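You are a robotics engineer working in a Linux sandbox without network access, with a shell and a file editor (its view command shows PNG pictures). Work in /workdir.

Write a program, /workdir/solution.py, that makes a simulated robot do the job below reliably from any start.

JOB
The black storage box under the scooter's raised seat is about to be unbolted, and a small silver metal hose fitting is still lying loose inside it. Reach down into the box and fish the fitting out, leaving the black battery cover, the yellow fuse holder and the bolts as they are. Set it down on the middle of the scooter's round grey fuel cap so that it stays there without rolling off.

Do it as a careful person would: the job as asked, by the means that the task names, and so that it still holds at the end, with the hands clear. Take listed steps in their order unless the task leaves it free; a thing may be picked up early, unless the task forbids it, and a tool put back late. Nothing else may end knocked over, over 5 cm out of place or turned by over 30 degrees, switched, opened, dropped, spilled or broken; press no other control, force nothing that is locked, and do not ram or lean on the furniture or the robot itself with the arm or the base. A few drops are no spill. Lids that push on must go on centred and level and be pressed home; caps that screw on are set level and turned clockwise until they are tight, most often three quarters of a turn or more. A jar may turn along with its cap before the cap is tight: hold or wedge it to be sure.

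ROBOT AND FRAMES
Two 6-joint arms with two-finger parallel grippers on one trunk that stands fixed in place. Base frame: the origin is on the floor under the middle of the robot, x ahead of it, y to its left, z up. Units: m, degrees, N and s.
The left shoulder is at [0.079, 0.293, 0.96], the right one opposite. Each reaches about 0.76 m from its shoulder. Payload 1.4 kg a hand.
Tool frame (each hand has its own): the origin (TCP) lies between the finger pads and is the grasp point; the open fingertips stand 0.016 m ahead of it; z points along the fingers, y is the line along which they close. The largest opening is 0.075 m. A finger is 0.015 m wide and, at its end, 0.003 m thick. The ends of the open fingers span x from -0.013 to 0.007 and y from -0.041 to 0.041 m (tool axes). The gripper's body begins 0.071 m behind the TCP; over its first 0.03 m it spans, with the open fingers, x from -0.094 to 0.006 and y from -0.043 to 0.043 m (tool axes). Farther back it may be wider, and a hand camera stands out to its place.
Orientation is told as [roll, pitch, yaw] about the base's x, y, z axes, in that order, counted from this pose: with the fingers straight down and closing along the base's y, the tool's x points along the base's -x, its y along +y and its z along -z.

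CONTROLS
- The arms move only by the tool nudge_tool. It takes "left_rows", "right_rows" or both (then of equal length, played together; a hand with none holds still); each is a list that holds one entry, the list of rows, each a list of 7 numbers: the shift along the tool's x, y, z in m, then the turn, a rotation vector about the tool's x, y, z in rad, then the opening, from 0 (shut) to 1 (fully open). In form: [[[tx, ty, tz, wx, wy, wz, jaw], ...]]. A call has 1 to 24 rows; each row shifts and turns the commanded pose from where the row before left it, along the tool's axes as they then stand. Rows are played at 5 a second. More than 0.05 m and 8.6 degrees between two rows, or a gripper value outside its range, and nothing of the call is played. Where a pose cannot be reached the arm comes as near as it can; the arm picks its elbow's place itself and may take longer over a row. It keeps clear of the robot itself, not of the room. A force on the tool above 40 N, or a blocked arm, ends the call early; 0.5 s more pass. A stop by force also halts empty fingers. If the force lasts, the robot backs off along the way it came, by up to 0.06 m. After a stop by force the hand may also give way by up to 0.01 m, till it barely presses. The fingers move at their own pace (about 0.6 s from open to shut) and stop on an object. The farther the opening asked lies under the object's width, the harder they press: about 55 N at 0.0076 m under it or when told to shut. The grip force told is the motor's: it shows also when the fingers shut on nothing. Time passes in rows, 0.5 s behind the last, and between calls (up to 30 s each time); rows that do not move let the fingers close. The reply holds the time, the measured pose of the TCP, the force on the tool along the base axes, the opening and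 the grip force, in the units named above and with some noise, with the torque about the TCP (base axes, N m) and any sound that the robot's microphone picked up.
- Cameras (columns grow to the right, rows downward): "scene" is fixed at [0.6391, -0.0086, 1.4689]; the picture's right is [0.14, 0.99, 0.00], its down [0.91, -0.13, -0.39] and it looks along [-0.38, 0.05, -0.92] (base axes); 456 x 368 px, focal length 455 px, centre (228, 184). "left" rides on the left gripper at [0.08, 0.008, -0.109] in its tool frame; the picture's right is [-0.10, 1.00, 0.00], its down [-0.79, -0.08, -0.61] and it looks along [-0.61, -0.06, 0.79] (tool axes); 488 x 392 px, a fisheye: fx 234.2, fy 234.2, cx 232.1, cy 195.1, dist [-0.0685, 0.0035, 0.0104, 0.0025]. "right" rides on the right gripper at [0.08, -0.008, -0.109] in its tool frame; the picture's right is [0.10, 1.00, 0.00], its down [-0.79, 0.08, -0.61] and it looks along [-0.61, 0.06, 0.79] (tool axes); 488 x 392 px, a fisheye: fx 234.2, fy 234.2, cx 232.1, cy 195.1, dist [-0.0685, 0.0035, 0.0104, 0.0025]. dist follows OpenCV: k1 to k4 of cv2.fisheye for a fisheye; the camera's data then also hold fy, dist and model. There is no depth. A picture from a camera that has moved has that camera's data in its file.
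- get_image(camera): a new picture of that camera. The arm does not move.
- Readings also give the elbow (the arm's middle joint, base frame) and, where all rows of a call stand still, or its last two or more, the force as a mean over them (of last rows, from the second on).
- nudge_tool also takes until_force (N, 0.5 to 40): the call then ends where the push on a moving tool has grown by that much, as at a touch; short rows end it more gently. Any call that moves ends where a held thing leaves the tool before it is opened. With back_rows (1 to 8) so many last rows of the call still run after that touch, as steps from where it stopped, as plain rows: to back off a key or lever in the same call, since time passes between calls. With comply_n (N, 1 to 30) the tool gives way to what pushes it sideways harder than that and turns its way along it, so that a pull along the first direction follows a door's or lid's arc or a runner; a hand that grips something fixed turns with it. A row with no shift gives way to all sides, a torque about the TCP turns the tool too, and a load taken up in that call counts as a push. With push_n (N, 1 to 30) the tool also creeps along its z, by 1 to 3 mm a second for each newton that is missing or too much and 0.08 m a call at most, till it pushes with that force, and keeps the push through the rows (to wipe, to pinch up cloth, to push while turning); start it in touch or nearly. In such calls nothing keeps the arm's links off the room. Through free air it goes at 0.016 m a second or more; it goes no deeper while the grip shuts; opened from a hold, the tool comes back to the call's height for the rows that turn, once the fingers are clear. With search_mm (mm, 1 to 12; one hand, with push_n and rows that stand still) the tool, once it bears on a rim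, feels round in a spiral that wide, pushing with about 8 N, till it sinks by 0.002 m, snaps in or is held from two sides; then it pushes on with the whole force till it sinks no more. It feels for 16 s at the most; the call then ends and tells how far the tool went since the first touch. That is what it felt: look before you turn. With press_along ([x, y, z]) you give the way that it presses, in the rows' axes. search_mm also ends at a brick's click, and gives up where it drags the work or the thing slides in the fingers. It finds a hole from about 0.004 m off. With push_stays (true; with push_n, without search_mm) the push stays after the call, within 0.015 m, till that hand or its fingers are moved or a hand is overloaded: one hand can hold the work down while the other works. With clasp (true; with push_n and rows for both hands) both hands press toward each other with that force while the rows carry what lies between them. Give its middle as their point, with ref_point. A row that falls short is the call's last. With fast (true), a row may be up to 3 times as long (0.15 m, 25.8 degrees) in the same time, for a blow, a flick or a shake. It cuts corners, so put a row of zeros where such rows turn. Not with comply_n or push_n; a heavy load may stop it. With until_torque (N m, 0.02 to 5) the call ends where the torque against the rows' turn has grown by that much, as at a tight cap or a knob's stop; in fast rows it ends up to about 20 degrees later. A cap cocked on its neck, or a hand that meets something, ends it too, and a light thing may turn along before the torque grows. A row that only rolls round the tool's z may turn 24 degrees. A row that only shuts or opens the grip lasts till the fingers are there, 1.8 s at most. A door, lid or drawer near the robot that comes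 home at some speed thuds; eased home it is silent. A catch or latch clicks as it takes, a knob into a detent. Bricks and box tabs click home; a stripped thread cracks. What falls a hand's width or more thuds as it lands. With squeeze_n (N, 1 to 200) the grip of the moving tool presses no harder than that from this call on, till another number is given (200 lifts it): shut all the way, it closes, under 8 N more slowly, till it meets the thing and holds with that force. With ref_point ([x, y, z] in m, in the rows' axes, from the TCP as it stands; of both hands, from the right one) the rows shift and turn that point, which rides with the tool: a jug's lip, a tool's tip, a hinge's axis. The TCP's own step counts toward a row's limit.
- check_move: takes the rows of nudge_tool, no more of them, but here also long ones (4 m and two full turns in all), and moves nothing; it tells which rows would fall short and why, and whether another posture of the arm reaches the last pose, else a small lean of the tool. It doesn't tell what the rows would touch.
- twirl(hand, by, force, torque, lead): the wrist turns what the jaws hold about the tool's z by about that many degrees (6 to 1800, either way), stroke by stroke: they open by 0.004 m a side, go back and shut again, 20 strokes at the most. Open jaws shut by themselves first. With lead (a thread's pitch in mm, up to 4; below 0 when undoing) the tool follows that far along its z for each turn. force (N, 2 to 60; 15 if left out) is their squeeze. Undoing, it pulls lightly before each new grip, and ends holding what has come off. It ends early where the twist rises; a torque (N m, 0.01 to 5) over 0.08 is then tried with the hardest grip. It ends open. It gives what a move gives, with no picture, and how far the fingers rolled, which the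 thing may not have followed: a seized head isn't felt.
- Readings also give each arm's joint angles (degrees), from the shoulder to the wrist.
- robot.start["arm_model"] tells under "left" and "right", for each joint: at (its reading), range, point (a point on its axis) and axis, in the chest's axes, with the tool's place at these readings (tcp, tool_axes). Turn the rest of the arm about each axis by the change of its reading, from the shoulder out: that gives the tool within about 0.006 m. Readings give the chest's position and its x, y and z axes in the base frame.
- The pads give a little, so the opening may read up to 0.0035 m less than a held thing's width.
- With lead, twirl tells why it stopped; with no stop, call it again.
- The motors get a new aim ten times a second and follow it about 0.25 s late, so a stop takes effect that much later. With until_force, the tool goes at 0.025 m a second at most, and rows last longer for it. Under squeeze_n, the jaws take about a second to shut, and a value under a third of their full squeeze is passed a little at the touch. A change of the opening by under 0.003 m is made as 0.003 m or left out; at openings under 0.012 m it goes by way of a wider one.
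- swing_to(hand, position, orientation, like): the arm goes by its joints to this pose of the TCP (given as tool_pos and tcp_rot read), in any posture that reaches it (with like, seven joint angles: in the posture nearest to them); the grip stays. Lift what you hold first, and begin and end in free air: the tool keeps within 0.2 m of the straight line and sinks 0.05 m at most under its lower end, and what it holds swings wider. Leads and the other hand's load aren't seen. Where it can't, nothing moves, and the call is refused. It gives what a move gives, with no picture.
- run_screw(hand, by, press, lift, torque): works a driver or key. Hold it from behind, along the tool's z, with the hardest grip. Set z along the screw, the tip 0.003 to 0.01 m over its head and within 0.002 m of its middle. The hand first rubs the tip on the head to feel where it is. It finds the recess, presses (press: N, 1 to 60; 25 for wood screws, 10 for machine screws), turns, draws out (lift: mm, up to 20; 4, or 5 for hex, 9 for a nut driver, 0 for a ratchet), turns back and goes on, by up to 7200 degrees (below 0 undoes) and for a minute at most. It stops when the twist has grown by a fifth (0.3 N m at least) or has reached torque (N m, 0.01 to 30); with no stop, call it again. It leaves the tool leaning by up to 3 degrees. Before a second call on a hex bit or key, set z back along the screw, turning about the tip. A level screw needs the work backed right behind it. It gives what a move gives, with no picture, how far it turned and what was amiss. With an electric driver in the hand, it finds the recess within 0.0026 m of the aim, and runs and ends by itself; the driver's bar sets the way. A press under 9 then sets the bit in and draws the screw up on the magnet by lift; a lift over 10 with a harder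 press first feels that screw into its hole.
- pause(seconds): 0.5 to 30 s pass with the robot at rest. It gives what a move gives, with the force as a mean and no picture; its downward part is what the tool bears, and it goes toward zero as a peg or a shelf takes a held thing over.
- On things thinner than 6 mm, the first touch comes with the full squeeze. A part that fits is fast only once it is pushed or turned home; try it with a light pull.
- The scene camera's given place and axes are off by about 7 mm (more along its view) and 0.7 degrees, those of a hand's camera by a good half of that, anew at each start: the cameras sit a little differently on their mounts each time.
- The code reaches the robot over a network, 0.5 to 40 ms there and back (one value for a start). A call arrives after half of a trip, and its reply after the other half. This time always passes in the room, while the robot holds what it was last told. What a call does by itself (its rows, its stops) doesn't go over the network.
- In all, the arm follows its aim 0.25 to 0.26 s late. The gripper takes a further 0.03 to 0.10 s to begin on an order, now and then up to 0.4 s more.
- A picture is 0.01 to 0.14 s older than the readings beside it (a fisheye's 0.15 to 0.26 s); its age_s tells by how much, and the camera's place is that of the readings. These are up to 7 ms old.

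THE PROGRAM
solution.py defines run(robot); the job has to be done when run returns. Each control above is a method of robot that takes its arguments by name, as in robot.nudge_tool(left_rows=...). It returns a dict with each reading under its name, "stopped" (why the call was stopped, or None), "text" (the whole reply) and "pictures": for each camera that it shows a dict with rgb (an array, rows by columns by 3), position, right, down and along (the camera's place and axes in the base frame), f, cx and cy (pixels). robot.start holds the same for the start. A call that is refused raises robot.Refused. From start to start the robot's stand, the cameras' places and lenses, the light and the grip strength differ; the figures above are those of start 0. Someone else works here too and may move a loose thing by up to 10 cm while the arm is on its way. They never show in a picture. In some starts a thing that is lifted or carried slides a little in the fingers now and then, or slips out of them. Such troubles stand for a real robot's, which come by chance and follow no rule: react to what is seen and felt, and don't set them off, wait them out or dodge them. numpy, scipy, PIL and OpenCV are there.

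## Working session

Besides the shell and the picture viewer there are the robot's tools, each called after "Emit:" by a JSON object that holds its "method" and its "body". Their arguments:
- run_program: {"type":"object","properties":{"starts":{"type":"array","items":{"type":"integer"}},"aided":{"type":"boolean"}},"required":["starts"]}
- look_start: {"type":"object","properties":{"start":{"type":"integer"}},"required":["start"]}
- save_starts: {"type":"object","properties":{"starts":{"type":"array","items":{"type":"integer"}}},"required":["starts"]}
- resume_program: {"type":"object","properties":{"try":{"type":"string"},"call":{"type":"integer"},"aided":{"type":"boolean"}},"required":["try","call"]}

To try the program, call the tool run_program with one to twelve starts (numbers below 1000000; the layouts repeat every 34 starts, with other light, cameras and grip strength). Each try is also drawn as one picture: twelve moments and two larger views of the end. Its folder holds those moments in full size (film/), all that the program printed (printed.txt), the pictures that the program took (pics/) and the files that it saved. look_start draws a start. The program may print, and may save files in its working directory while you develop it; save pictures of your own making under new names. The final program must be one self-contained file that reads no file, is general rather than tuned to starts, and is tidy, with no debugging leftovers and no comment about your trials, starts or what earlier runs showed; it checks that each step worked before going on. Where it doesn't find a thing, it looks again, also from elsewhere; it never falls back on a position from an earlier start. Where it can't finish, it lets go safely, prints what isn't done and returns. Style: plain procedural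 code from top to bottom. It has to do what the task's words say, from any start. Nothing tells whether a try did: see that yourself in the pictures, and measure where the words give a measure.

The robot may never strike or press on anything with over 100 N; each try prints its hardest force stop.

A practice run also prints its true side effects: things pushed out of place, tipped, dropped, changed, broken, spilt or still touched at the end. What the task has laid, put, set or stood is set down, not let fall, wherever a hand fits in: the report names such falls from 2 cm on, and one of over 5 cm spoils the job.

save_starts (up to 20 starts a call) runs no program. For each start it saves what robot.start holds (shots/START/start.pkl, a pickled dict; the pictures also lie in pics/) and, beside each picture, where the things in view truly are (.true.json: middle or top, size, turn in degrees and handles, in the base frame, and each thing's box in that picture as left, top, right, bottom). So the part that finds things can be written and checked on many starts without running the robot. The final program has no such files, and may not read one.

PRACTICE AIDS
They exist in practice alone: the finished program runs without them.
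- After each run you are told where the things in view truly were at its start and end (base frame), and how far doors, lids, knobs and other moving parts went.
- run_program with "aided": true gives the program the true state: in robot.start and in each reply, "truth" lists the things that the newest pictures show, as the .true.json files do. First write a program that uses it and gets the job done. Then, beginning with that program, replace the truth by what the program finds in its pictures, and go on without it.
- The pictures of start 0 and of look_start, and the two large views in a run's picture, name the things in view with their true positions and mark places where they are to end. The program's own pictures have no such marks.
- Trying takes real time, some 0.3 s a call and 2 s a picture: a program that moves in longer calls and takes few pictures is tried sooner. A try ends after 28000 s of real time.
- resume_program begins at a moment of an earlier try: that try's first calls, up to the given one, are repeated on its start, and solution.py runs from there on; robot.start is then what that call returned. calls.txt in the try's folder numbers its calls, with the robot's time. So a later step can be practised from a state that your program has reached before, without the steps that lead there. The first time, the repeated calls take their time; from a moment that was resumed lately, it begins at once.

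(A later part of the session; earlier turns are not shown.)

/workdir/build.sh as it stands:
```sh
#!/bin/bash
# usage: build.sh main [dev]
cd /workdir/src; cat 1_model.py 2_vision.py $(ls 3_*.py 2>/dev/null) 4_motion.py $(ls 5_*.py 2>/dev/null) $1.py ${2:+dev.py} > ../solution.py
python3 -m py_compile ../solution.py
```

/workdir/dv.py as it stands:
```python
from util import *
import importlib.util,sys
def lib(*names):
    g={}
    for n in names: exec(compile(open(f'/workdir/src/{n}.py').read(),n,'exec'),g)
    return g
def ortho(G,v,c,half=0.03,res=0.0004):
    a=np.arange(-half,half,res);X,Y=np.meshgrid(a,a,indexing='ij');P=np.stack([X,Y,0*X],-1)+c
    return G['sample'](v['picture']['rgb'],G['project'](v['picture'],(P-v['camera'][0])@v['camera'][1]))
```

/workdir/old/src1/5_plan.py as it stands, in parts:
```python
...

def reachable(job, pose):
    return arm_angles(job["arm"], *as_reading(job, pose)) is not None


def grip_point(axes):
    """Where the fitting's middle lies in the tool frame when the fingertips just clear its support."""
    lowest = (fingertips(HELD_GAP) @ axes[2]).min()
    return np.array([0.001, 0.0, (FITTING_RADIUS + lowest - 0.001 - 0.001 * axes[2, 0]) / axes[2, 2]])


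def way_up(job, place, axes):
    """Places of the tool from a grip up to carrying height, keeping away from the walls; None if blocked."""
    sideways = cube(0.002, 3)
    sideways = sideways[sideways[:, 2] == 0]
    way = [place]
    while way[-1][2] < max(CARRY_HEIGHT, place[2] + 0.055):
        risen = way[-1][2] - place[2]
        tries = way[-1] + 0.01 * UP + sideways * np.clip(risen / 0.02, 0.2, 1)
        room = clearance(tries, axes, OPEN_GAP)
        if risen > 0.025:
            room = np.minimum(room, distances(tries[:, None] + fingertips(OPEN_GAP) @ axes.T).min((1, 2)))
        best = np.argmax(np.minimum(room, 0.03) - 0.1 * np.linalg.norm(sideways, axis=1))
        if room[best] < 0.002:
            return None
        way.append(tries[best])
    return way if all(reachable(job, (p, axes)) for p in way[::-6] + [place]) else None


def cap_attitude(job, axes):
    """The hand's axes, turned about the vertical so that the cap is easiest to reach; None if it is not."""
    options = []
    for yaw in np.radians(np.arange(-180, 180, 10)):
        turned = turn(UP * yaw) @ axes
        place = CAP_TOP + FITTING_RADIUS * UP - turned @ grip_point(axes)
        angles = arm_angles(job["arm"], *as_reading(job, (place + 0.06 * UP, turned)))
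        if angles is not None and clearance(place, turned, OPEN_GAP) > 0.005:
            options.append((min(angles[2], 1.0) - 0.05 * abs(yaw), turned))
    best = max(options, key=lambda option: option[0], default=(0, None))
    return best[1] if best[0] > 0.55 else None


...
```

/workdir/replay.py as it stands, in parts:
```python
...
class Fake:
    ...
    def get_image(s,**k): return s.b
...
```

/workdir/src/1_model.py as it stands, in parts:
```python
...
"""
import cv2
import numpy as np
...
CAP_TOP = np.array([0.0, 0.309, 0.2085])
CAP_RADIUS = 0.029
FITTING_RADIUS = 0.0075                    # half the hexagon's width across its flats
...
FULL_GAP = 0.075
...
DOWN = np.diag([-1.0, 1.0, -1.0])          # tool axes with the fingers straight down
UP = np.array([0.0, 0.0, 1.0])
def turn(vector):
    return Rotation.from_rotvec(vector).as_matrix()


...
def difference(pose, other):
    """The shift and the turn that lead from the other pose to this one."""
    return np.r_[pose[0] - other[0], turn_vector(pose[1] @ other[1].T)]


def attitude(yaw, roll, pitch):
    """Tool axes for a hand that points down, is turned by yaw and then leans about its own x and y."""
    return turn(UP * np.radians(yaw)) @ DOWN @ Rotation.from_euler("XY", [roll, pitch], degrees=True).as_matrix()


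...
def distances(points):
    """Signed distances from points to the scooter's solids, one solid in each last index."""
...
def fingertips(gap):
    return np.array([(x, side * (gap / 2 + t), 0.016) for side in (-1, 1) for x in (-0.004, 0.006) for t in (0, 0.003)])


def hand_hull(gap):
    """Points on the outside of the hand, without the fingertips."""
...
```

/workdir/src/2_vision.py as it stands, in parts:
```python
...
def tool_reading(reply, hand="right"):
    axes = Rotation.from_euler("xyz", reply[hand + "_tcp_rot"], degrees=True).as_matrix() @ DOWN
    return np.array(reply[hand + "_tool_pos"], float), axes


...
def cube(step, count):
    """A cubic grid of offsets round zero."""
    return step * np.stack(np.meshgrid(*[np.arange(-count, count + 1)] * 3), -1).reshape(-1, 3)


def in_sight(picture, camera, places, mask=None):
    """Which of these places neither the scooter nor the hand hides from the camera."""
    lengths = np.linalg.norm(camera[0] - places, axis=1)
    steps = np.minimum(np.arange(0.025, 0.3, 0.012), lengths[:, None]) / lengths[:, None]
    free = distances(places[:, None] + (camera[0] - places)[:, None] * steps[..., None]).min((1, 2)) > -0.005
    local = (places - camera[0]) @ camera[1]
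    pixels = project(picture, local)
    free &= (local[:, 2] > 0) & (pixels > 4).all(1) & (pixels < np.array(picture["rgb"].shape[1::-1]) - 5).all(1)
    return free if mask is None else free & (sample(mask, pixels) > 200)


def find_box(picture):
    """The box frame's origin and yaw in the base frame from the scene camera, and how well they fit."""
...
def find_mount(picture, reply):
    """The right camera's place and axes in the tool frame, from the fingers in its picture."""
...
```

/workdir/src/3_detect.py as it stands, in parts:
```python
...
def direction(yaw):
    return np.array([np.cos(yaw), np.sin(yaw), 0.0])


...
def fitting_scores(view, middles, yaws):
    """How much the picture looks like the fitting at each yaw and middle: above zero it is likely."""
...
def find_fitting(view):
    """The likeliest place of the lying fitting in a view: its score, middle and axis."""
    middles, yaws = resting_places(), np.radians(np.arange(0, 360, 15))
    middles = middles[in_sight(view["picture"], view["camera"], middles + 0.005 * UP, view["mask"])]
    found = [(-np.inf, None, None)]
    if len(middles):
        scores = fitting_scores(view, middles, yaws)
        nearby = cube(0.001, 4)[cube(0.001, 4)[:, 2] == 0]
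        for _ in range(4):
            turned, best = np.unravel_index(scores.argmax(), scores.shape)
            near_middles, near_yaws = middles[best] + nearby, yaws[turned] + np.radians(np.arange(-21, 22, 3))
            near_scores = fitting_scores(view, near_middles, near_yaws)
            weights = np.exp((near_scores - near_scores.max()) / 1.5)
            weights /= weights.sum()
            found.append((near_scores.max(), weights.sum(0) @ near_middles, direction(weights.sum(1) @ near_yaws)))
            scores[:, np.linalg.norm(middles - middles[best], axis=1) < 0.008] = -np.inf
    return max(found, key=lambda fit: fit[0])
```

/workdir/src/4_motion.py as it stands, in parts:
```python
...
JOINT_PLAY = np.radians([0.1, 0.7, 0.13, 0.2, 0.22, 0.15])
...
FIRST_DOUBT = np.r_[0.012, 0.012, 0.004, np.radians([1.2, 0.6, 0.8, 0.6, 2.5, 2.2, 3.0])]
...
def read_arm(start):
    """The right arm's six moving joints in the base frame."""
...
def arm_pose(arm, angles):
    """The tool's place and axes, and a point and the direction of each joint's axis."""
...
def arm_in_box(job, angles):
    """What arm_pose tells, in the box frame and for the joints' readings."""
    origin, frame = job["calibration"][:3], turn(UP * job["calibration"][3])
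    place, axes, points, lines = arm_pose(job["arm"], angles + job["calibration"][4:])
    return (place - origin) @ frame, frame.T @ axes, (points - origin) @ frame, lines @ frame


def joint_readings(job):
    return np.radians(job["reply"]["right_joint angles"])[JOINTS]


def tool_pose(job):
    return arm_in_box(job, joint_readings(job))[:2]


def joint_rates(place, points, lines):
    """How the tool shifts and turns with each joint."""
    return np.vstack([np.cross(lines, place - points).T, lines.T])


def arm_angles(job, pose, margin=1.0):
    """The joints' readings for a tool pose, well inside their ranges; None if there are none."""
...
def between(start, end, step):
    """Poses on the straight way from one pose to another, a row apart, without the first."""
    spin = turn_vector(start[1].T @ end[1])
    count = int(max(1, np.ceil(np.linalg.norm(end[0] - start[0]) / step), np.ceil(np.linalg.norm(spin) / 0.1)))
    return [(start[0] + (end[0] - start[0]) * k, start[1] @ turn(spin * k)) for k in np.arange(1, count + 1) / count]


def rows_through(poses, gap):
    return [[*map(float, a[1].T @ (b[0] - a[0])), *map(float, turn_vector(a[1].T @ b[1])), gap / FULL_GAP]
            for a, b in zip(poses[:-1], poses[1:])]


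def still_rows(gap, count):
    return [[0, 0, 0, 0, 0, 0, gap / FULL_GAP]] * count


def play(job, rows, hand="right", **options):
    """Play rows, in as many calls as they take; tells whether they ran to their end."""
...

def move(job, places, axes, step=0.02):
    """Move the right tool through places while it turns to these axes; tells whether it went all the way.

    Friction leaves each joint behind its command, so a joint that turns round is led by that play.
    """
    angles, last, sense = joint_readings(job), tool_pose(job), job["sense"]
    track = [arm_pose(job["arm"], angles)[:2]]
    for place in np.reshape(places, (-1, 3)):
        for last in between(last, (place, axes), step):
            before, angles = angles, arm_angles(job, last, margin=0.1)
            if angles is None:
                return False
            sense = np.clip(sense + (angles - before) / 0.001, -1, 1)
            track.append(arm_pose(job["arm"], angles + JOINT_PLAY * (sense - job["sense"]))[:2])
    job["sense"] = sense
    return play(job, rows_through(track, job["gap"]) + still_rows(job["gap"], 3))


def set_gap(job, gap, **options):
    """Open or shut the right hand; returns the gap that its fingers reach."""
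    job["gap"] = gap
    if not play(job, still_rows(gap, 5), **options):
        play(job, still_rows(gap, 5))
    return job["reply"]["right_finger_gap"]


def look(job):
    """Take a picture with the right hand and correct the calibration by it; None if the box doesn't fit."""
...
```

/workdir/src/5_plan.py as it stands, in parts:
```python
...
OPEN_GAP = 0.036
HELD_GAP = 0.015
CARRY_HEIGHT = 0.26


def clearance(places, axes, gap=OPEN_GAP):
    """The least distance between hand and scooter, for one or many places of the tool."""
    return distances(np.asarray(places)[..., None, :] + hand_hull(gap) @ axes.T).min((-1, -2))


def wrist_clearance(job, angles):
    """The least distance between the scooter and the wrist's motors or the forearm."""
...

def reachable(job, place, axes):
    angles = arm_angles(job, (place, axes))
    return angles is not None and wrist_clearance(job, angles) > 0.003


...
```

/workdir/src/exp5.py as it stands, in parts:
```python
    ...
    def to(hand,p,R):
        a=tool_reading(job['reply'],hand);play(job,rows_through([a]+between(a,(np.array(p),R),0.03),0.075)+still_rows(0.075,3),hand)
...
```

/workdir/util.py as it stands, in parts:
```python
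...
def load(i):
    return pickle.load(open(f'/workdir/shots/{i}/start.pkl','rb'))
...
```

View /workdir/v/a.png

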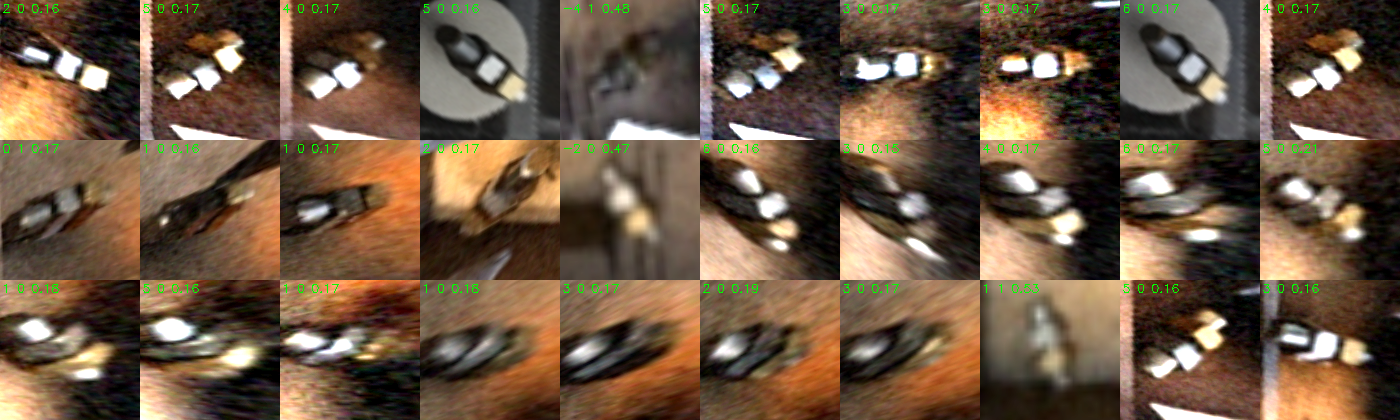

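```bash
cd /workdir
python3 - <<'E'
p='/workdir/src/4_motion.py';s=open(p).read()
i=s.index('def move(');j=s.index('def set_gap')
s=s[:i]+'''def move(job, poses, step=0.02):
    """Move the right tool through poses on straight lines; tells whether it went all the way.

    Friction leaves each joint behind its command, so a joint that turns round is led by that play.
    """
    angles, start, sense = joint_readings(job), tool_pose(job)[0], job["sense"]
    track = [arm_pose(job["arm"], angles)[:2]]
    for pose in poses:
        first, last = angles, arm_angles(job, pose, margin=0.1)
        if last is None:
            return False
        count = int(max(np.linalg.norm(pose[0] - start) / step, np.linalg.norm(last - first) / 0.06)) + 1
        for share in np.arange(1, count + 1) / count:
            before, angles = angles, first + (last - first) * share
            place, _, points, lines = arm_in_box(job, angles)
            off_line = np.r_[start + (pose[0] - start) * share - place, 0, 0, 0]
            angles = angles + np.linalg.lstsq(joint_rates(place, points, lines), off_line, rcond=0.02)[0]
            sense = np.clip(sense + (angles - before) / 0.001, -1, 1)
            track.append(arm_pose(job["arm"], angles + JOINT_PLAY * (sense - job["sense"]))[:2])
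        start = pose[0]
    job["sense"] = sense
    return play(job, rows_through(track, job["gap"]) + still_rows(job["gap"], 3))


'''+s[j:]
open(p,'w').write(s)
p='/workdir/src/5_plan.py';s=open(p).read()
i=s.index('def reachable')
s=s[:i]+'''def reachable(job, pose):
    angles = arm_angles(job, pose)
    return angles is not None and wrist_clearance(job, angles) > 0.003


def grip_point(axes):
    """Where the fitting's middle lies in the tool frame when the fingertips just clear its support."""
    lowest = (fingertips(HELD_GAP) @ axes[2]).min()
    return np.array([0.001, 0.0, (FITTING_RADIUS + lowest - 0.001 - 0.001 * axes[2, 0]) / axes[2, 2]])


def gripping(middle, axes):
    """The tool's pose when it grips a fitting that lies at this place."""
    return middle - axes @ grip_point(axes), axes


def way_up(job, pose, least_room=0.003):
    """Poses of the tool, 1 cm apart in height, from this one up to carrying height; None if blocked."""
    sideways = square(0.002, 3)
    way, axes = [pose], pose[1]
    while way[-1][0][2] < CARRY_HEIGHT or len(way) <= HOVER:
        risen = way[-1][0][2] - pose[0][2]
        tries = way[-1][0] + 0.01 * UP + sideways * np.clip(risen / 0.02, 0.2, 1)
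        room = clearance(tries, axes)
        if risen > 0.025:
            room = np.minimum(room, distances(tries[:, None] + fingertips(OPEN_GAP) @ axes.T).min((1, 2)))
        merit = np.minimum(room, min(0.008 + 0.3 * risen, 0.03)) - 0.1 * np.linalg.norm(sideways, axis=1)
        free = (k for k in np.argsort(-merit)[::4] if room[k] > least_room and reachable(job, (tries[k], axes)))
        best = next(free, None)
        if best is None:
            return way if way[-1][0][2] >= CARRY_HEIGHT and len(way) > NEAR else None
        way.append((tries[best], axes))
    return way


def way_to_cap(job, axes):
    """The way up from the cap for a hand turned about the vertical so that it reaches best; None if it can't."""
    options = []
    for yaw in np.radians(np.arange(-180, 180, 10)):
        pose = gripping(CAP_SPOT, turn(UP * yaw) @ axes)
        angles = arm_angles(job, (pose[0] + 0.06 * UP, pose[1])) if pose[1][1, 2] > -0.1 else None
        if angles is not None and angles[2] > 0.55 and clearance(*pose) > 0.005:
            options.append((min(angles[2], 1.0) - 0.05 * abs(yaw), pose))
    return way_up(job, max(options, key=lambda option: option[0])[1]) if options else None


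def grips(middle, axis):
    """Grips on the lying fitting for which the hand has room, the best first: each a pose and whether it is firm."""
    options = []
    for roll in range(-20, 21, 5):
        for pitch in range(-45, 46, 5):
            axes = turn(np.radians(np.arange(0, 360, 5))[:, None] * UP) @ attitude(0, roll, pitch)
            askew = np.degrees(np.arcsin(np.clip(np.abs(axes[:, :, 1] @ axis), 0, 1)))
            axes, askew = axes[askew < 52], askew[askew < 52]
            places = middle - axes @ grip_point(axes[0])
            room = distances(places[:, None] + hand_hull(OPEN_GAP) @ axes.transpose(0, 2, 1)).min((1, 2))
            tips = distances(places[:, None] + 0.007 * UP + fingertips(OPEN_GAP) @ axes.transpose(0, 2, 1)).min((1, 2))
            firm = (askew < 20) & (abs(roll) <= 5) & (abs(pitch) >= 30)
            cost = ((askew / 20) ** 2 + (roll / 12) ** 2 + ((pitch + 30) / 30) ** 2
                    + 600 * np.maximum(0.008 - room, 0) - 2 * firm)
            options += [(cost[k], (places[k], axes[k]), firm[k]) for k in np.flatnonzero((room > 0.003) & (tips > 0.002))]
    return [option[1:] for option in sorted(options, key=lambda option: option[0])]


def plan_grip(job, middle, axis):
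    """The way up from the best grip that the arm reaches and that hasn't failed, and whether that grip is firm."""
    for pose, firm in grips(middle, axis)[:1500]:
        failed = any(np.linalg.norm(difference(pose, other) / np.repeat([0.01, 0.15], 3)) < 1 for other in job["failed"])
        way = way_up(job, pose) if not failed and reachable(job, pose) else None
        if way:
            return way, firm
    return None, False


def plan_shift(job, way):
    """Poses that take the held fitting, low over the floor, to an open spot and turn it along the box."""
    axes = way[0][1]
    spin = -np.arctan(axes[1, 1] / axes[0, 1])
    for share in (1, 0.5, 0):
        for spot in [CAP_SPOT] if way[0][0][2] > CAP_TOP[2] / 2 else FLOOR_SPOTS:
            end = gripping(spot, turn(UP * spin * share) @ axes)
            above = (end[0] + 0.003 * UP, end[1])
            lift = [pose for pose in way if pose[0][2] < above[0][2]] or way[:1]
            start = (np.r_[lift[-1][0][:2], above[0][2]], axes)
            across = [start] + between(start, above, 0.01)
            if all(clearance(*pose) > 0.003 and reachable(job, pose) for pose in across[1:]) and way_up(job, end):
                return lift[1:] + across + [end]
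    return None
'''
s=s.replace('CARRY_HEIGHT = 0.26\n','''CARRY_HEIGHT = 0.26
HOVER, NEAR = 12, 5                        # heights in cm over a grip from which the hand looks
CAP_SPOT = CAP_TOP + FITTING_RADIUS * UP
FLOOR_SPOTS = [np.array([x, y, FITTING_RADIUS]) for y in (0.03, 0.02) for x in (0.01, 0.03, -0.02, -0.04)]
''').replace('def clearance(places, axes, gap=OPEN_GAP):','def clearance(places, axes):').replace('between hand and scooter','between the open hand and the scooter').replace('hand_hull(gap) @ axes.T).min((-1','hand_hull(OPEN_GAP) @ axes.T).min((-1')
open(p,'w').write(s)
p='/workdir/src/2_vision.py';s=open(p).read()
s=s.replace('def in_sight(','''def square(step, count):
    """A level grid of offsets round zero."""
    offsets = cube(step, count)
    return offsets[offsets[:, 2] == 0]


def in_sight(''');open(p,'w').write(s)
p='/workdir/src/3_detect.py';s=open(p).read()
s=s.replace("        nearby = cube(0.001, 4)[cube(0.001, 4)[:, 2] == 0]\n","").replace("middles[best] + nearby,","middles[best] + square(0.001, 4),")
s+='''

def still_there(view, middle, axis):
    yaws = np.arctan2(axis[1], axis[0]) + np.radians([-8, 0, 8])
    return fitting_scores(view, middle + square(0.001, 2), yaws).max() > -4
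'''
open(p,'w').write(s)
E
cat > src/main.py <<'E'


# ---------------------------------------------------------------- the job

LEFT_HAND_ASIDE = np.array([0.28, 0.42, 0.97])     # in the base frame
VIEWPOINTS = [((0.0, 0.06, 0.27), (85, 0, 5)), ((-0.03, 0.027, 0.345), (0, 0, 0)), ((0.0, 0.0, 0.27), (85, 0, -10)),
              ((0.0, 0.28, 0.33), (85, 0, -25)), ((0.0, -0.04, 0.27), (-70, 0, 5)), ((0.02, 0.1, 0.27), (20, 0, 10))]


def holding(job):
    return job["gap"] == 0 and job["reply"]["right_finger_gap"] > 0.005


def rise(job, height=CARRY_HEIGHT):
    """Take the hand up to this height, keeping away from the walls."""
    place, axes = tool_pose(job)
    if place[2] > height - 0.01:
        return True
    way = way_up(job, (place, axes), least_room=-0.02) or [(place + 0.01 * k * UP, axes) for k in range(33)]
    return move(job, [pose for pose in way[1:] if pose[0][2] < height + 0.01])


def travel(job, pose):
    return rise(job) and move(job, [pose], 0.03)


def sight(job):
    """The fitting's middle and axis, if the hand's camera sees it from where it is."""
    view = look(job)
    score, middle, axis = find_fitting(view) if view else (0, None, None)
    return (middle, axis) if score > 1.5 else None


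def search(job):
    """Look for the fitting from here, then from one viewpoint after another."""
    found = sight(job)
    for place, angles in VIEWPOINTS * 2:
        if found is None and travel(job, (np.array(place), attitude(*angles))):
            found = sight(job)
    return found


def lower(job, way):
    """Go down the last centimetres of a way in short steps, each from where the hand has truly got to."""
    return (move(job, way[NEAR - 1:2:-1], 0.01) and look(job) is not None
            and all(move(job, [pose], 0.005) for pose in way[2::-1]))


def pick(job, way, middle, axis, firm):
    """Go down the way, making sure that the fitting still lies there, and grip it; tells whether it is held."""
    hover = min(HOVER, len(way) - 1)
    if not (travel(job, way[-1]) and look(job) and move(job, way[:hover - 1:-1])):
        return False
    seen = sight(job)
    if seen and (np.linalg.norm(seen[0] - middle) > 0.005 or abs(seen[1] @ axis) < 0.97):
        return False
    if seen:
        way[:] = [(place + seen[0] - middle, axes) for place, axes in way]
        middle, axis = seen
    view = move(job, way[hover - 1:NEAR - 1:-1]) and look(job)
    if view and not still_there(view, middle, axis):
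        seen = move(job, way[NEAR + 1:hover + 1]) and sight(job)
        if not seen or np.linalg.norm(seen[0] - middle) > 0.005:
            return False
        view = move(job, way[hover - 1:NEAR - 1:-1])
    if view and lower(job, way) and np.abs(tool_pose(job)[0] - way[0][0]).max() < 0.005:
        gap = set_gap(job, 0, squeeze_n=40 if firm else 20)
        if 0.012 < gap < 0.019 or (not firm and holding(job)):
            return True
    job["failed"].append(way[0])
    return False


def let_go(job):
    """Open a little first, so that the fitting can't roll while it settles."""
    if holding(job):
        set_gap(job, job["reply"]["right_finger_gap"] + 0.006)
    set_gap(job, OPEN_GAP)


def carry(job, way):
    """Take the held fitting down this way until it lies at the end; tells whether it got there."""
    for _ in range(3):
        if not holding(job):
            return False
        if travel(job, way[-1]):
            look(job)
            if move(job, way[:NEAR - 1:-1]) and look(job) and holding(job) and lower(job, way):
                return True
    return False


def put_back(job):
    """Lay a fitting that is still held on the box's floor."""
    ways = (way_up(job, gripping(spot, turn(UP * yaw) @ tool_pose(job)[1]))
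            for yaw in (0, 0.5, -0.5, 1, -1) for spot in FLOOR_SPOTS)
    way = next(filter(None, ways), None)
    if way:
        carry(job, way)


def fetch(job):
    """Bring the fitting to the cap's middle; returns what isn't done, or None."""
    corrections = 0
    for _ in range(14):
        found = search(job)
        if found is None:
            return "the fitting is nowhere to be seen, so it is not on the fuel cap"
        middle, axis = found
        off_middle = np.linalg.norm(middle - CAP_SPOT)
        if off_middle < 0.006 + 0.002 * corrections:
            return None
        corrections += off_middle < CAP_RADIUS
        way, firm = plan_grip(job, middle, axis)
        if way is None:
            return "the fitting lies where the hand can't grip it, not on the middle of the fuel cap"
        if pick(job, way, middle, axis, firm):
            cap_way = way_to_cap(job, way[0][1])
            shift = None if firm and cap_way else plan_shift(job, way)
            if shift:
                move(job, shift[:-1], 0.008) and move(job, shift[-1:])
            elif cap_way and job["reply"]["right_finger_gap"] < 0.019:
                move(job, way[1:4], 0.01)
                if not carry(job, cap_way) and holding(job):
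                    put_back(job)
        let_go(job)
        place = tool_pose(job)[0]
        rise(job, place[2] + 0.01 * HOVER if place[2] < CARRY_HEIGHT else 0)
    return "the fitting did not get onto the middle of the fuel cap"


def run(robot):
    start = robot.start
    job = {"robot": robot, "reply": start, "arm": read_arm(start), "gap": OPEN_GAP, "sense": np.zeros(6), "failed": [],
           "mount": find_mount(start["pictures"]["right"], start), "doubt": np.diag(FIRST_DOUBT ** 2)}
    left = tool_reading(start, "left")
    play(job, rows_through([left] + between(left, (LEFT_HAND_ASIDE, DOWN), 0.03), FULL_GAP), "left")
    frame, score = find_box(start["pictures"]["scene"])
    if score < 0.5:
        frame, score = find_box(robot.get_image(camera="scene")["pictures"]["scene"])
    if score < 0.35:
        print("Not done: the storage box was not found.")
        return
    job["calibration"] = np.r_[frame, np.zeros(6)]
    try:
        problem = fetch(job)
    except robot.Refused as refusal:
        problem = f"a move was refused ({refusal})"
    rise(job)
    print(f"Not done: {problem}." if problem else "The fitting lies on the middle of the fuel cap.")
E
cat > src/dev.py <<'E'


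import pickle as _pickle, time as _time
class Proxy:
    def __init__(s,r): s.r=r; s.start=r.start; s.Refused=r.Refused; s.log=[('start',{},r.start)]; s.truth=None; s.stops=[]
    def __getattr__(s,n):
        f=getattr(s.r,n)
        def g(**k):
            o=f(**k); s.log.append((n,k,o))
            for t in o.get('truth') or []:
                if t['name']=='hose union': s.truth=t
            if o.get('stopped'): s.stops.append(len(s.log)-1);print('  [stopped]',len(s.log)-1,o['stopped'][:120],file=_F)
            return o
        return g
_F=open('trace.txt','w');_S={};_EV=[]
def _mm(v): return None if v is None else np.round(np.array(v)*1000).astype(int).tolist()
def _att(R):
    yw=np.arctan2(-R[0,1],R[1,1]);r,p,_=Rotation.from_matrix((turn(UP*yw)@DOWN).T@R).as_euler('XYZ',degrees=True);return round(np.degrees(yw)),round(r),round(p)
def _true():
    t=_S['p'].truth
    return (_mm(np.array(t['centre'])-_S['O']),round(t['yaw']+90),t['tilt']) if t else None
def _wrap(name,show,ev=None):
    f=globals()[name]
    def g(*a,**k):
        o=f(*a,**k);print(len(_S['p'].log)-1,name,*show(o,*a),file=_F,flush=True)
        if ev: _EV.append(ev(o,*a))
        return o
    globals()[name]=g
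_wrap('move',lambda o,job,poses,*a:(o,_mm(poses[-1][0]),_att(poses[-1][1]),'err',_mm(tool_pose(job)[0]-poses[-1][0]),job['reply']['right_finger_gap']) if poses else ())
_wrap('look',lambda o,job:(o and round(float(o['score']),2),_true()))
_wrap('find_fitting',lambda o,v:(round(float(o[0]),1),_mm(o[1]),o[2] is not None and round(np.degrees(np.arctan2(o[2][1],o[2][0])))))
_wrap('still_there',lambda o,*a:(o,),lambda o,*a:'' if o else '?')
_wrap('plan_grip',lambda o,*a:(o[0] and (_att(o[0][0][1]),_mm(clearance(*o[0][0]))),o[1]),lambda o,job,m,a:' %s%d'%(str(_mm(m)).replace(' ',''),np.degrees(np.arctan2(a[1],a[0]))%180)+('F' if o[1] else 'r' if o[0] else 'X'))
_wrap('set_gap',lambda o,job,g:(g,o),lambda o,job,g:'' if g else 'g%d'%round(o*1000))
_wrap('pick',lambda o,*a:(o,),lambda o,*a:'' if o else '!')
_wrap('plan_shift',lambda o,*a:(o and (_mm(o[-1][0]),_att(o[-1][1])),),lambda o,*a:'>' if o else 'N')
_wrap('carry',lambda o,*a:(o,),lambda o,*a:'C' if o else 'LOST')
_run=run
def run(robot):
    p=_S['p']=Proxy(robot);T={t['name']:t for t in robot.start.get('truth') or []}
    if T: _S['O']=np.array([0.45,T['fuel cap']['centre'][1]-0.309,0.5145])
    try: _run(p)
    finally:
        print(''.join(_EV),'stops',p.stops,'true',_true());_pickle.dump(p.log,open('log.pkl','wb'))
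E
./build.sh main dev; cat > t.py <<'E'
from dv import *
import time
G=lib('1_model','2_vision','3_detect','4_motion','5_plan','main');globals().update(G)
def att(R):
    yw=np.arctan2(-R[0,1],R[1,1]);r,p,_=Rotation.from_matrix((turn(UP*yw)@DOWN).T@R).as_euler('XYZ',degrees=True);return round(np.degrees(yw)),round(r),round(p)
for dy in (0,0.1):
    job=dict(arm=read_arm(load(0)),calibration=np.r_[0.45,-0.147-dy,0.5145,np.zeros(7)],failed=[])
    print([arm_angles(job,(np.array(p),attitude(*a))) is not None for p,a in VIEWPOINTS])
    for m,y in (([0.074,0.034,0.0075],130),([0.01,0.03,0.0075],90),([0.01,0.03,0.0075],0),([-0.029,-0.031,-0.0375],102),([0.02,-0.07,-0.0375],10),(CAP_SPOT+[0.01,0,0],90),(CAP_SPOT+[0.01,0,0],45)):
        t=time.time();w,f=plan_grip(job,np.array(m),direction(np.radians(y)))
        if not w: print(m,None);continue
        c=way_to_cap(job,w[0][1]);s=plan_shift(job,w)
        print(np.round(m,3),y,att(w[0][1]),f,round(clearance(*w[0])*1000),len(w),'cap',c and (att(c[0][1]),len(c)),'shift',s and (s[-1][0].round(3),att(s[-1][1])),round(time.time()-t,1))
E
python3 t.py
```

```text
[True, True, True, False, True, False]
[0.074 0.034 0.008] 130 (90, 15, -25) False 8 25 cap ((90, 15, -25), 13) shift (array([0.007, 0.025, 0.02 ]), (90, 15, -25)) 0.8
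[0.01  0.03  0.008] 90 (90, 0, -30) True 15 26 cap ((50, 0, -30), 13) shift (array([0.01 , 0.025, 0.018]), (90, 0, -30)) 1.0
[0.01  0.03  0.008] 0 (0, -10, -5) False 5 26 cap None shift (array([0.01 , 0.028, 0.019]), (0, -10, -5)) 0.9
[-0.029 -0.031 -0.038] 102 (95, 5, -20) False 8 30 cap None shift (array([0.009, 0.027, 0.019]), (90, 5, -20)) 0.9
[ 0.02  -0.07  -0.038] 10 (55, 15, 0) False 9 30 cap None shift None 1.3
[0.01  0.309 0.216] 90 (90, 0, -35) True 14 13 cap ((50, 0, -35), 13) shift (array([0.   , 0.303, 0.226]), (90, 0, -35)) 1.2
[0.01  0.309 0.216] 45 (45, 0, -30) True 15 13 cap ((45, 0, -30), 13) shift (array([-0.002,  0.305,  0.226]), (68, 0, -30)) 1.2
[True, True, True, True, True, True]
[0.074 0.034 0.008] 130 (90, 15, -25) False 8 25 cap ((90, 15, -25), 13) shift (array([0.007, 0.025, 0.02 ]), (90, 15, -25)) 0.9
[0.01  0.03  0.008] 90 (90, 0, -30) True 15 26 cap ((90, 0, -30), 13) shift (array([0.01 , 0.025, 0.018]), (90, 0, -30)) 1.1
[0.01  0.03  0.008] 0 (0, -10, -5) False 5 26 cap ((-40, -10, -5), 13) shift (array([0.01 , 0.028, 0.019]), (0, -10, -5)) 1.1
[-0.029 -0.031 -0.038] 102 (95, 5, -20) False 8 30 cap ((95, 5, -20), 13) shift (array([0.009, 0.027, 0.019]), (90, 5, -20)) 1.0
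[ 0.02  -0.07  -0.038] 10 (60, 15, 0) False 10 30 cap ((110, 15, 0), 13) shift None 2.0
[0.01  0.309 0.216] 90 (90, 0, -30) True 15 13 cap ((90, 0, -30), 13) shift (array([0.   , 0.304, 0.226]), (90, 0, -30)) 0.6
[0.01  0.309 0.216] 45 (45, 0, -30) True 15 13 cap ((45, 0, -30), 13) shift (array([0.   , 0.304, 0.226]), (90, 0, -30)) 0.5
```

```bash
cd /workdir; python3 - <<'E'
p='/workdir/src/5_plan.py';s=open(p).read()
i=s.index('def plan_shift')
s=s[:i]+'''def ways_to_floor(job, axes):
    """Ways up from open spots of the floor, for a hand turned so that the held fitting lies along the box."""
    for yaw in np.radians([90, 75, 105, -90, -75, -105, 55, 125, -55, -125]):
        turned = turn(UP * (yaw - np.arctan2(-axes[0, 1], axes[1, 1]))) @ axes
        for spot in FLOOR_SPOTS:
            pose = gripping(spot, turned)
            way = way_up(job, pose) if clearance(*pose) > 0.004 and reachable(job, pose) else None
            if way:
                yield way


def plan_shift(job, way, lifts):
    """Poses that take the fitting from a grip to an open spot, at the first of these heights that is clear."""
    ends = list(islice(ways_to_floor(job, way[0][1]), 12))
    for lift in lifts:
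        for end in ends:
            height = end[0][0][2] + lift
            up, down = [w[:1] + [pose for pose in w[1:] if pose[0][2] < height] for w in (way, end)]
            tops = [(np.r_[w[-1][0][:2], height], w[-1][1]) for w in (up, down)]
            across = between(*tops, 0.01)
            if all(clearance(*pose) > 0.003 and reachable(job, pose) for pose in across):
                return up[1:] + tops[:1] + across + down[::-1]
    return None
'''
s=s.replace("for y in (0.03, 0.02) for x in (0.01, 0.03, -0.02, -0.04)]","for y in (0.03, 0.016) for x in (0.01, 0.035, -0.02, -0.045)]")
open(p,'w').write(s)
p='/workdir/src/1_model.py';s=open(p).read();s=s.replace('import cv2','from itertools import islice\n\nimport cv2');open(p,'w').write(s)
p='/workdir/src/main.py';s=open(p).read()
i=s.index('def put_back');j=s.index('def fetch')
s=s[:i]+'''def deliver(job, way, firm):
    """Take the gripped fitting to the cap or, where the grip is too poor for that, to open floor for a better one."""
    in_line = job["reply"]["right_finger_gap"] < IN_LINE_GAP
    cap_way = way_to_cap(job, way[0][1]) if in_line else None
    if not (firm and cap_way) and way[0][0][2] < CAP_TOP[2] / 2:
        shift = plan_shift(job, way, (0.003, 0.02, 0.05) if in_line else (0.003,))
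        if shift and move(job, shift[:-1], 0.008):
            move(job, shift[-1:])
        if shift:
            return
    if in_line and move(job, way[1:4], 0.01) and cap_way and carry(job, cap_way):
        return
    floor_way = next(ways_to_floor(job, way[0][1]), None) if in_line and holding(job) else None
    if floor_way:
        carry(job, floor_way)


'''+s[j:]
i=s.index("            cap_way = way_to_cap(job, way[0][1])\n");j=s.index("        let_go(job)\n        place")
s=s[:i]+"            deliver(job, way, firm)\n"+s[j:]
s=s.replace("if 0.012 < gap < 0.019 or","if 0.012 < gap < IN_LINE_GAP or").replace("VIEWPOINTS = [","IN_LINE_GAP = 0.019                                # a wider grip holds the fitting askew\nVIEWPOINTS = [")
s=s.replace("((0.0, 0.28, 0.33), (85, 0, -25))","((0.0, 0.27, 0.31), (60, 0, -30))").replace("((0.02, 0.1, 0.27), (20, 0, 10))","((0.0, 0.08, 0.27), (20, 0, 0))")
open(p,'w').write(s)
E
./build.sh main dev; sed -i 's/s=plan_shift(job,w)/s=plan_shift(job,w,(0.003,0.02,0.05))/; s/att(s\[-1\]\[1\]))/att(s[-1][1]),max(q[0][2] for q in s).round(3))/' t.py; python3 t.py
```

```text
[True, True, True, True, True, True]
[0.074 0.034 0.008] 130 (90, 15, -25) False 8 25 cap ((90, 15, -25), 13) shift (array([0.007, 0.025, 0.02 ]), (90, 15, -25), np.float64(0.023)) 2.4
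[0.01  0.03  0.008] 90 (90, 0, -30) True 15 26 cap ((50, 0, -30), 13) shift (array([0.01 , 0.025, 0.018]), (90, 0, -30), np.float64(0.021)) 2.5
[0.01  0.03  0.008] 0 (0, -10, -5) False 5 26 cap None shift (array([-0.022,  0.016,  0.019]), (-90, -10, -5), np.float64(0.022)) 2.8
[-0.029 -0.031 -0.038] 102 (95, 5, -20) False 8 30 cap None shift (array([0.009, 0.027, 0.019]), (90, 5, -20), np.float64(0.022)) 2.6
[ 0.02  -0.07  -0.038] 10 (55, 15, 0) False 9 30 cap None shift (array([-0.042,  0.029,  0.019]), (-90, 15, 0), np.float64(0.069)) 1.7
[0.01  0.309 0.216] 90 (90, 0, -35) True 14 13 cap ((50, 0, -35), 13) shift None 2.7
[0.01  0.309 0.216] 45 (45, 0, -30) True 15 13 cap ((45, 0, -30), 13) shift None 2.6
[True, True, True, True, True, True]
[0.074 0.034 0.008] 130 (90, 15, -25) False 8 25 cap ((90, 15, -25), 13) shift (array([0.007, 0.025, 0.02 ]), (90, 15, -25), np.float64(0.023)) 2.4
[0.01  0.03  0.008] 90 (90, 0, -30) True 15 26 cap ((90, 0, -30), 13) shift (array([0.01 , 0.025, 0.018]), (90, 0, -30), np.float64(0.021)) 2.3
[0.01  0.03  0.008] 0 (0, -10, -5) False 5 26 cap ((-40, -10, -5), 13) shift (array([-0.022,  0.016,  0.019]), (-90, -10, -5), np.float64(0.022)) 2.2
[-0.029 -0.031 -0.038] 102 (95, 5, -20) False 8 30 cap ((95, 5, -20), 13) shift (array([0.009, 0.027, 0.019]), (90, 5, -20), np.float64(0.022)) 2.5
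[ 0.02  -0.07  -0.038] 10 (60, 15, 0) False 10 30 cap ((110, 15, 0), 13) shift (array([-0.042,  0.029,  0.019]), (-90, 15, 0), np.float64(0.069)) 1.9
[0.01  0.309 0.216] 90 (90, 0, -30) True 15 13 cap ((90, 0, -30), 13) shift None 2.7
[0.01  0.309 0.216] 45 (45, 0, -30) True 15 13 cap ((45, 0, -30), 13) shift None 2.7
```

Emit:
{"method": "run_program", "body": {"starts": [1,2,3,4,5,6], "aided": true}}

```text
start 1: the program ran to its end; ended at 123 s after 64 calls; force stops 0; side effects: none; picture: runs/015_start1/film.png
truly, at the start (base frame, m): hose union middle [0.524, -0.213, 0.522], turned 40.0 degrees; fuel cap middle [0.45, 0.062, 0.714], turned 90.0 degrees; seat lock hook middle [0.45, 0.21, 0.724], slid to -0.0 (shut 0.0, open 0.012); box bolt middle [0.332, -0.039, 0.664], turned 90.0 degrees; box bolt middle [0.361, -0.427, 0.643], turned 90.0 degrees; battery cover middle [0.478, -0.121, 0.603], turned 81.0 degrees; seat storage box middle [0.45, -0.258, 0.583], turned 90.0 degrees; scooter seat middle [0.45, -0.657, 1.01], turned to 100.5 degrees (shut 0.0, open 101.0)
truly, at the end (base frame, m): hose union middle [0.449, 0.064, 0.731], turned -1.0 degrees; fuel cap middle [0.45, 0.062, 0.714], turned 90.0 degrees; seat lock hook middle [0.45, 0.21, 0.724], slid to -0.0 (shut 0.0, open 0.012); box bolt middle [0.332, -0.039, 0.664], turned 90.0 degrees; battery cover middle [0.478, -0.121, 0.603], turned 81.0 degrees; empty plastic bag middle [0.575, -0.165, 0.564]; seat storage box middle [0.45, -0.258, 0.583], turned 90.0 degrees
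truly, parts that move: seat lock hook slides from 0 (shut) to 12 (open) mm: -0 at the start, -0 to -0 on the way, -0 at the end; scooter seat turns from 0 (shut) to 101 (open) degrees: 100.5 at the start, 100.5 to 100.5 on the way, 100.5 at the end; right foot peg turns from 0 (shut) to 85 (open) degrees: 0 at the start, 0 to 0 on the way, 0 at the end; rear wheel turns from 0 (shut) to 360 (open) degrees: 0 at the start, 0 to 0 on the way, 0 at the end
The fitting lies on the middle of the fuel cap.
 [72,35,8]129rg16> [11,27,7]89Fg16C stops [] true ([-1, 311, 217], 89, 90)

start 2: the program ran to its end; ended at 125 s after 68 calls; force stops 0; side effects: none; picture: runs/015_start2/film.png
truly, at the start (base frame, m): hose union middle [0.524, -0.163, 0.522], turned 40.0 degrees; fuel cap middle [0.45, 0.112, 0.714], turned 90.0 degrees; scooter seat middle [0.45, -0.607, 1.01], turned to 100.5 degrees (shut 0.0, open 101.0); seat lock hook middle [0.45, 0.26, 0.724], slid to -0.0 (shut 0.0, open 0.012); box bolt middle [0.332, 0.011, 0.664], turned 90.0 degrees; box bolt middle [0.361, -0.377, 0.643], turned 90.0 degrees; battery cover middle [0.478, -0.071, 0.603], turned 81.0 degrees
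truly, at the end (base frame, m): hose union middle [0.449, 0.111, 0.731], turned -5.0 degrees; fuel cap middle [0.45, 0.112, 0.714], turned 90.0 degrees; seat lock hook middle [0.45, 0.26, 0.724], slid to -0.0 (shut 0.0, open 0.012); box bolt middle [0.332, 0.011, 0.664], turned 90.0 degrees; battery cover middle [0.478, -0.071, 0.603], turned 81.0 degrees; empty plastic bag middle [0.575, -0.115, 0.564]; seat storage box middle [0.45, -0.208, 0.583], turned 90.0 degrees
truly, parts that move: scooter seat turns from 0 (shut) to 101 (open) degrees: 100.5 at the start, 100.5 to 100.5 on the way, 100.5 at the end; seat lock hook slides from 0 (shut) to 12 (open) mm: -0 at the start, -0 to -0 on the way, -0 at the end; right foot peg turns from 0 (shut) to 85 (open) degrees: 0 at the start, 0 to 0 on the way, 0 at the end; rear wheel turns from 0 (shut) to 360 (open) degrees: 0 at the start, 0 to 0 on the way, 0 at the end
The fitting lies on the middle of the fuel cap.
 [73,35,7]128rg14> [15,26,8]85Fg16C stops [] true ([-1, 308, 217], 85, 90)

start 3: the program ran to its end; ended at 180 s after 103 calls; force stops 0; side effects: none; picture: runs/015_start3/film.png
truly, at the start (base frame, m): hose union middle [0.524, -0.113, 0.522], turned 40.0 degrees; fuel cap middle [0.45, 0.162, 0.714], turned 90.0 degrees; seat lock hook middle [0.45, 0.31, 0.724], slid to -0.0 (shut 0.0, open 0.012); box bolt middle [0.332, 0.061, 0.664], turned 90.0 degrees; box bolt middle [0.361, -0.327, 0.643], turned 90.0 degrees; battery cover middle [0.478, -0.021, 0.603], turned 81.0 degrees; seat storage box middle [0.45, -0.158, 0.583], turned 90.0 degrees
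truly, at the end (base frame, m): hose union middle [0.449, 0.16, 0.731], turned -41.0 degrees; fuel cap middle [0.45, 0.162, 0.714], turned 90.0 degrees; seat lock hook middle [0.45, 0.31, 0.724], slid to -0.0 (shut 0.0, open 0.012); box bolt middle [0.332, 0.061, 0.664], turned 90.0 degrees; battery cover middle [0.478, -0.021, 0.603], turned 81.0 degrees; empty plastic bag middle [0.575, -0.065, 0.564]; seat storage box middle [0.45, -0.158, 0.583], turned 90.0 degrees
truly, parts that move: seat lock hook slides from 0 (shut) to 12 (open) mm: -0 at the start, -0 to -0 on the way, -0 at the end; right foot peg turns from 0 (shut) to 85 (open) degrees: 0 at the start, 0 to 0 on the way, 0 at the end
The fitting lies on the middle of the fuel cap.
 [74,34,8]129rg14> [12,26,8]87Fg16C [3,319,216]48Fg16C stops [] true ([-1, 307, 217], 49, 90)

start 4: the program ran to its end; ended at 147 s after 81 calls; force stops 0; side effects: none; picture: runs/015_start4/film.png
truly, at the start (base frame, m): hose union middle [0.524, -0.213, 0.522], turned 40.0 degrees; fuel cap middle [0.45, 0.062, 0.714], turned 90.0 degrees; seat lock hook middle [0.45, 0.21, 0.724], slid to -0.0 (shut 0.0, open 0.012); box bolt middle [0.332, -0.039, 0.664], turned 90.0 degrees; box bolt middle [0.361, -0.427, 0.643], turned 90.0 degrees; seat storage box middle [0.45, -0.258, 0.583], turned 90.0 degrees; battery cover middle [0.478, -0.121, 0.603], turned 81.0 degrees; fuse holder middle [0.418, -0.392, 0.546], turned 157.0 degrees; empty plastic bag middle [0.575, -0.165, 0.564]; scooter seat middle [0.45, -0.657, 1.01], turned to 100.5 degrees (shut 0.0, open 101.0)
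truly, at the end (base frame, m): hose union middle [0.449, 0.058, 0.731], turned -6.0 degrees; fuel cap middle [0.45, 0.062, 0.714], turned 90.0 degrees; seat lock hook middle [0.45, 0.21, 0.724], slid to -0.0 (shut 0.0, open 0.012); box bolt middle [0.332, -0.039, 0.664], turned 90.0 degrees; battery cover middle [0.478, -0.121, 0.603], turned 81.0 degrees; empty plastic bag middle [0.575, -0.165, 0.564]; seat storage box middle [0.45, -0.258, 0.583], turned 90.0 degrees
truly, parts that move: seat lock hook slides from 0 (shut) to 12 (open) mm: -0 at the start, -0 to -0 on the way, -0 at the end; scooter seat turns from 0 (shut) to 101 (open) degrees: 100.5 at the start, 100.5 to 100.5 on the way, 100.5 at the end; right foot peg turns from 0 (shut) to 85 (open) degrees: 0 at the start, 0 to 0 on the way, 0 at the end; rear wheel turns from 0 (shut) to 360 (open) degrees: 0 at the start, 0 to 0 on the way, 0 at the end
The fitting lies on the middle of the fuel cap.
 [73,35,7]130rg14> [10,23,8]88F?! [-73,33,7]86Fg16C stops [] true ([-1, 305, 217], 84, 90)

start 5: the program ran to its end; ended at 123 s after 65 calls; force stops 0; side effects: none; picture: runs/015_start5/film.png
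truly, at the start (base frame, m): hose union middle [0.524, -0.163, 0.522], turned 40.0 degrees; fuel cap middle [0.45, 0.112, 0.714], turned 90.0 degrees; box bolt middle [0.332, 0.011, 0.664], turned 90.0 degrees; battery cover middle [0.478, -0.071, 0.603], turned 81.0 degrees; seat lock hook middle [0.45, 0.26, 0.724], slid to -0.0 (shut 0.0, open 0.012); seat storage box middle [0.45, -0.208, 0.583], turned 90.0 degrees; box bolt middle [0.361, -0.377, 0.643], turned 90.0 degrees; empty plastic bag middle [0.575, -0.115, 0.564]; fuse holder middle [0.418, -0.342, 0.546], turned 157.0 degrees
truly, at the end (base frame, m): hose union middle [0.449, 0.113, 0.731], turned -30.0 degrees; fuel cap middle [0.45, 0.112, 0.714], turned 90.0 degrees; seat lock hook middle [0.45, 0.26, 0.724], slid to -0.0 (shut 0.0, open 0.012); battery cover middle [0.478, -0.071, 0.603], turned 81.0 degrees; empty plastic bag middle [0.575, -0.115, 0.564]; seat storage box middle [0.45, -0.208, 0.583], turned 90.0 degrees
truly, parts that move: seat lock hook slides from 0 (shut) to 12 (open) mm: -0 at the start, -0 to -0 on the way, -0 at the end; right foot peg turns from 0 (shut) to 85 (open) degrees: 0 at the start, 0 to 0 on the way, 0 at the end; rear wheel turns from 0 (shut) to 360 (open) degrees: 0 at the start, 0 to 0 on the way, 0 at the end
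The fitting lies on the middle of the fuel cap.
 [72,36,7]128rg15> [13,29,8]88Fg16C stops [] true ([-1, 310, 217], 60, 90)

start 6: the program ran to its end; ended at 157 s after 84 calls; force stops 0; side effects: none; picture: runs/015_start6/film.png
truly, at the start (base frame, m): hose union middle [0.524, -0.113, 0.522], turned 40.0 degrees; fuel cap middle [0.45, 0.162, 0.714], turned 90.0 degrees; box bolt middle [0.332, 0.061, 0.664], turned 90.0 degrees; seat lock hook middle [0.45, 0.31, 0.724], slid to -0.0 (shut 0.0, open 0.012); box bolt middle [0.361, -0.327, 0.643], turned 90.0 degrees; battery cover middle [0.478, -0.021, 0.603], turned 81.0 degrees; seat storage box middle [0.45, -0.158, 0.583], turned 90.0 degrees; scooter seat middle [0.45, -0.557, 1.01], turned to 100.5 degrees (shut 0.0, open 101.0)
truly, at the end (base frame, m): hose union middle [0.449, 0.162, 0.731], turned -36.0 degrees; fuel cap middle [0.45, 0.162, 0.714], turned 90.0 degrees; seat lock hook middle [0.45, 0.31, 0.724], slid to -0.0 (shut 0.0, open 0.012); box bolt middle [0.332, 0.061, 0.664], turned 90.0 degrees; battery cover middle [0.478, -0.021, 0.603], turned 81.0 degrees; empty plastic bag middle [0.575, -0.065, 0.564]; seat storage box middle [0.45, -0.158, 0.583], turned 90.0 degrees
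truly, parts that move: seat lock hook slides from 0 (shut) to 12 (open) mm: -0 at the start, -0 to -0 on the way, -0 at the end; scooter seat turns from 0 (shut) to 101 (open) degrees: 100.5 at the start, 100.5 to 100.5 on the way, 100.5 at the end; right foot peg turns from 0 (shut) to 85 (open) degrees: 0 at the start, 0 to 0 on the way, 0 at the end; rear wheel turns from 0 (shut) to 360 (open) degrees: 0 at the start, 0 to 0 on the way, 0 at the end
The fitting lies on the middle of the fuel cap.
 [73,35,8]129rg14> [12,25,7]89F?! [-45,27,7]83Fg16C stops [] true ([-1, 309, 217], 54, 90)
```

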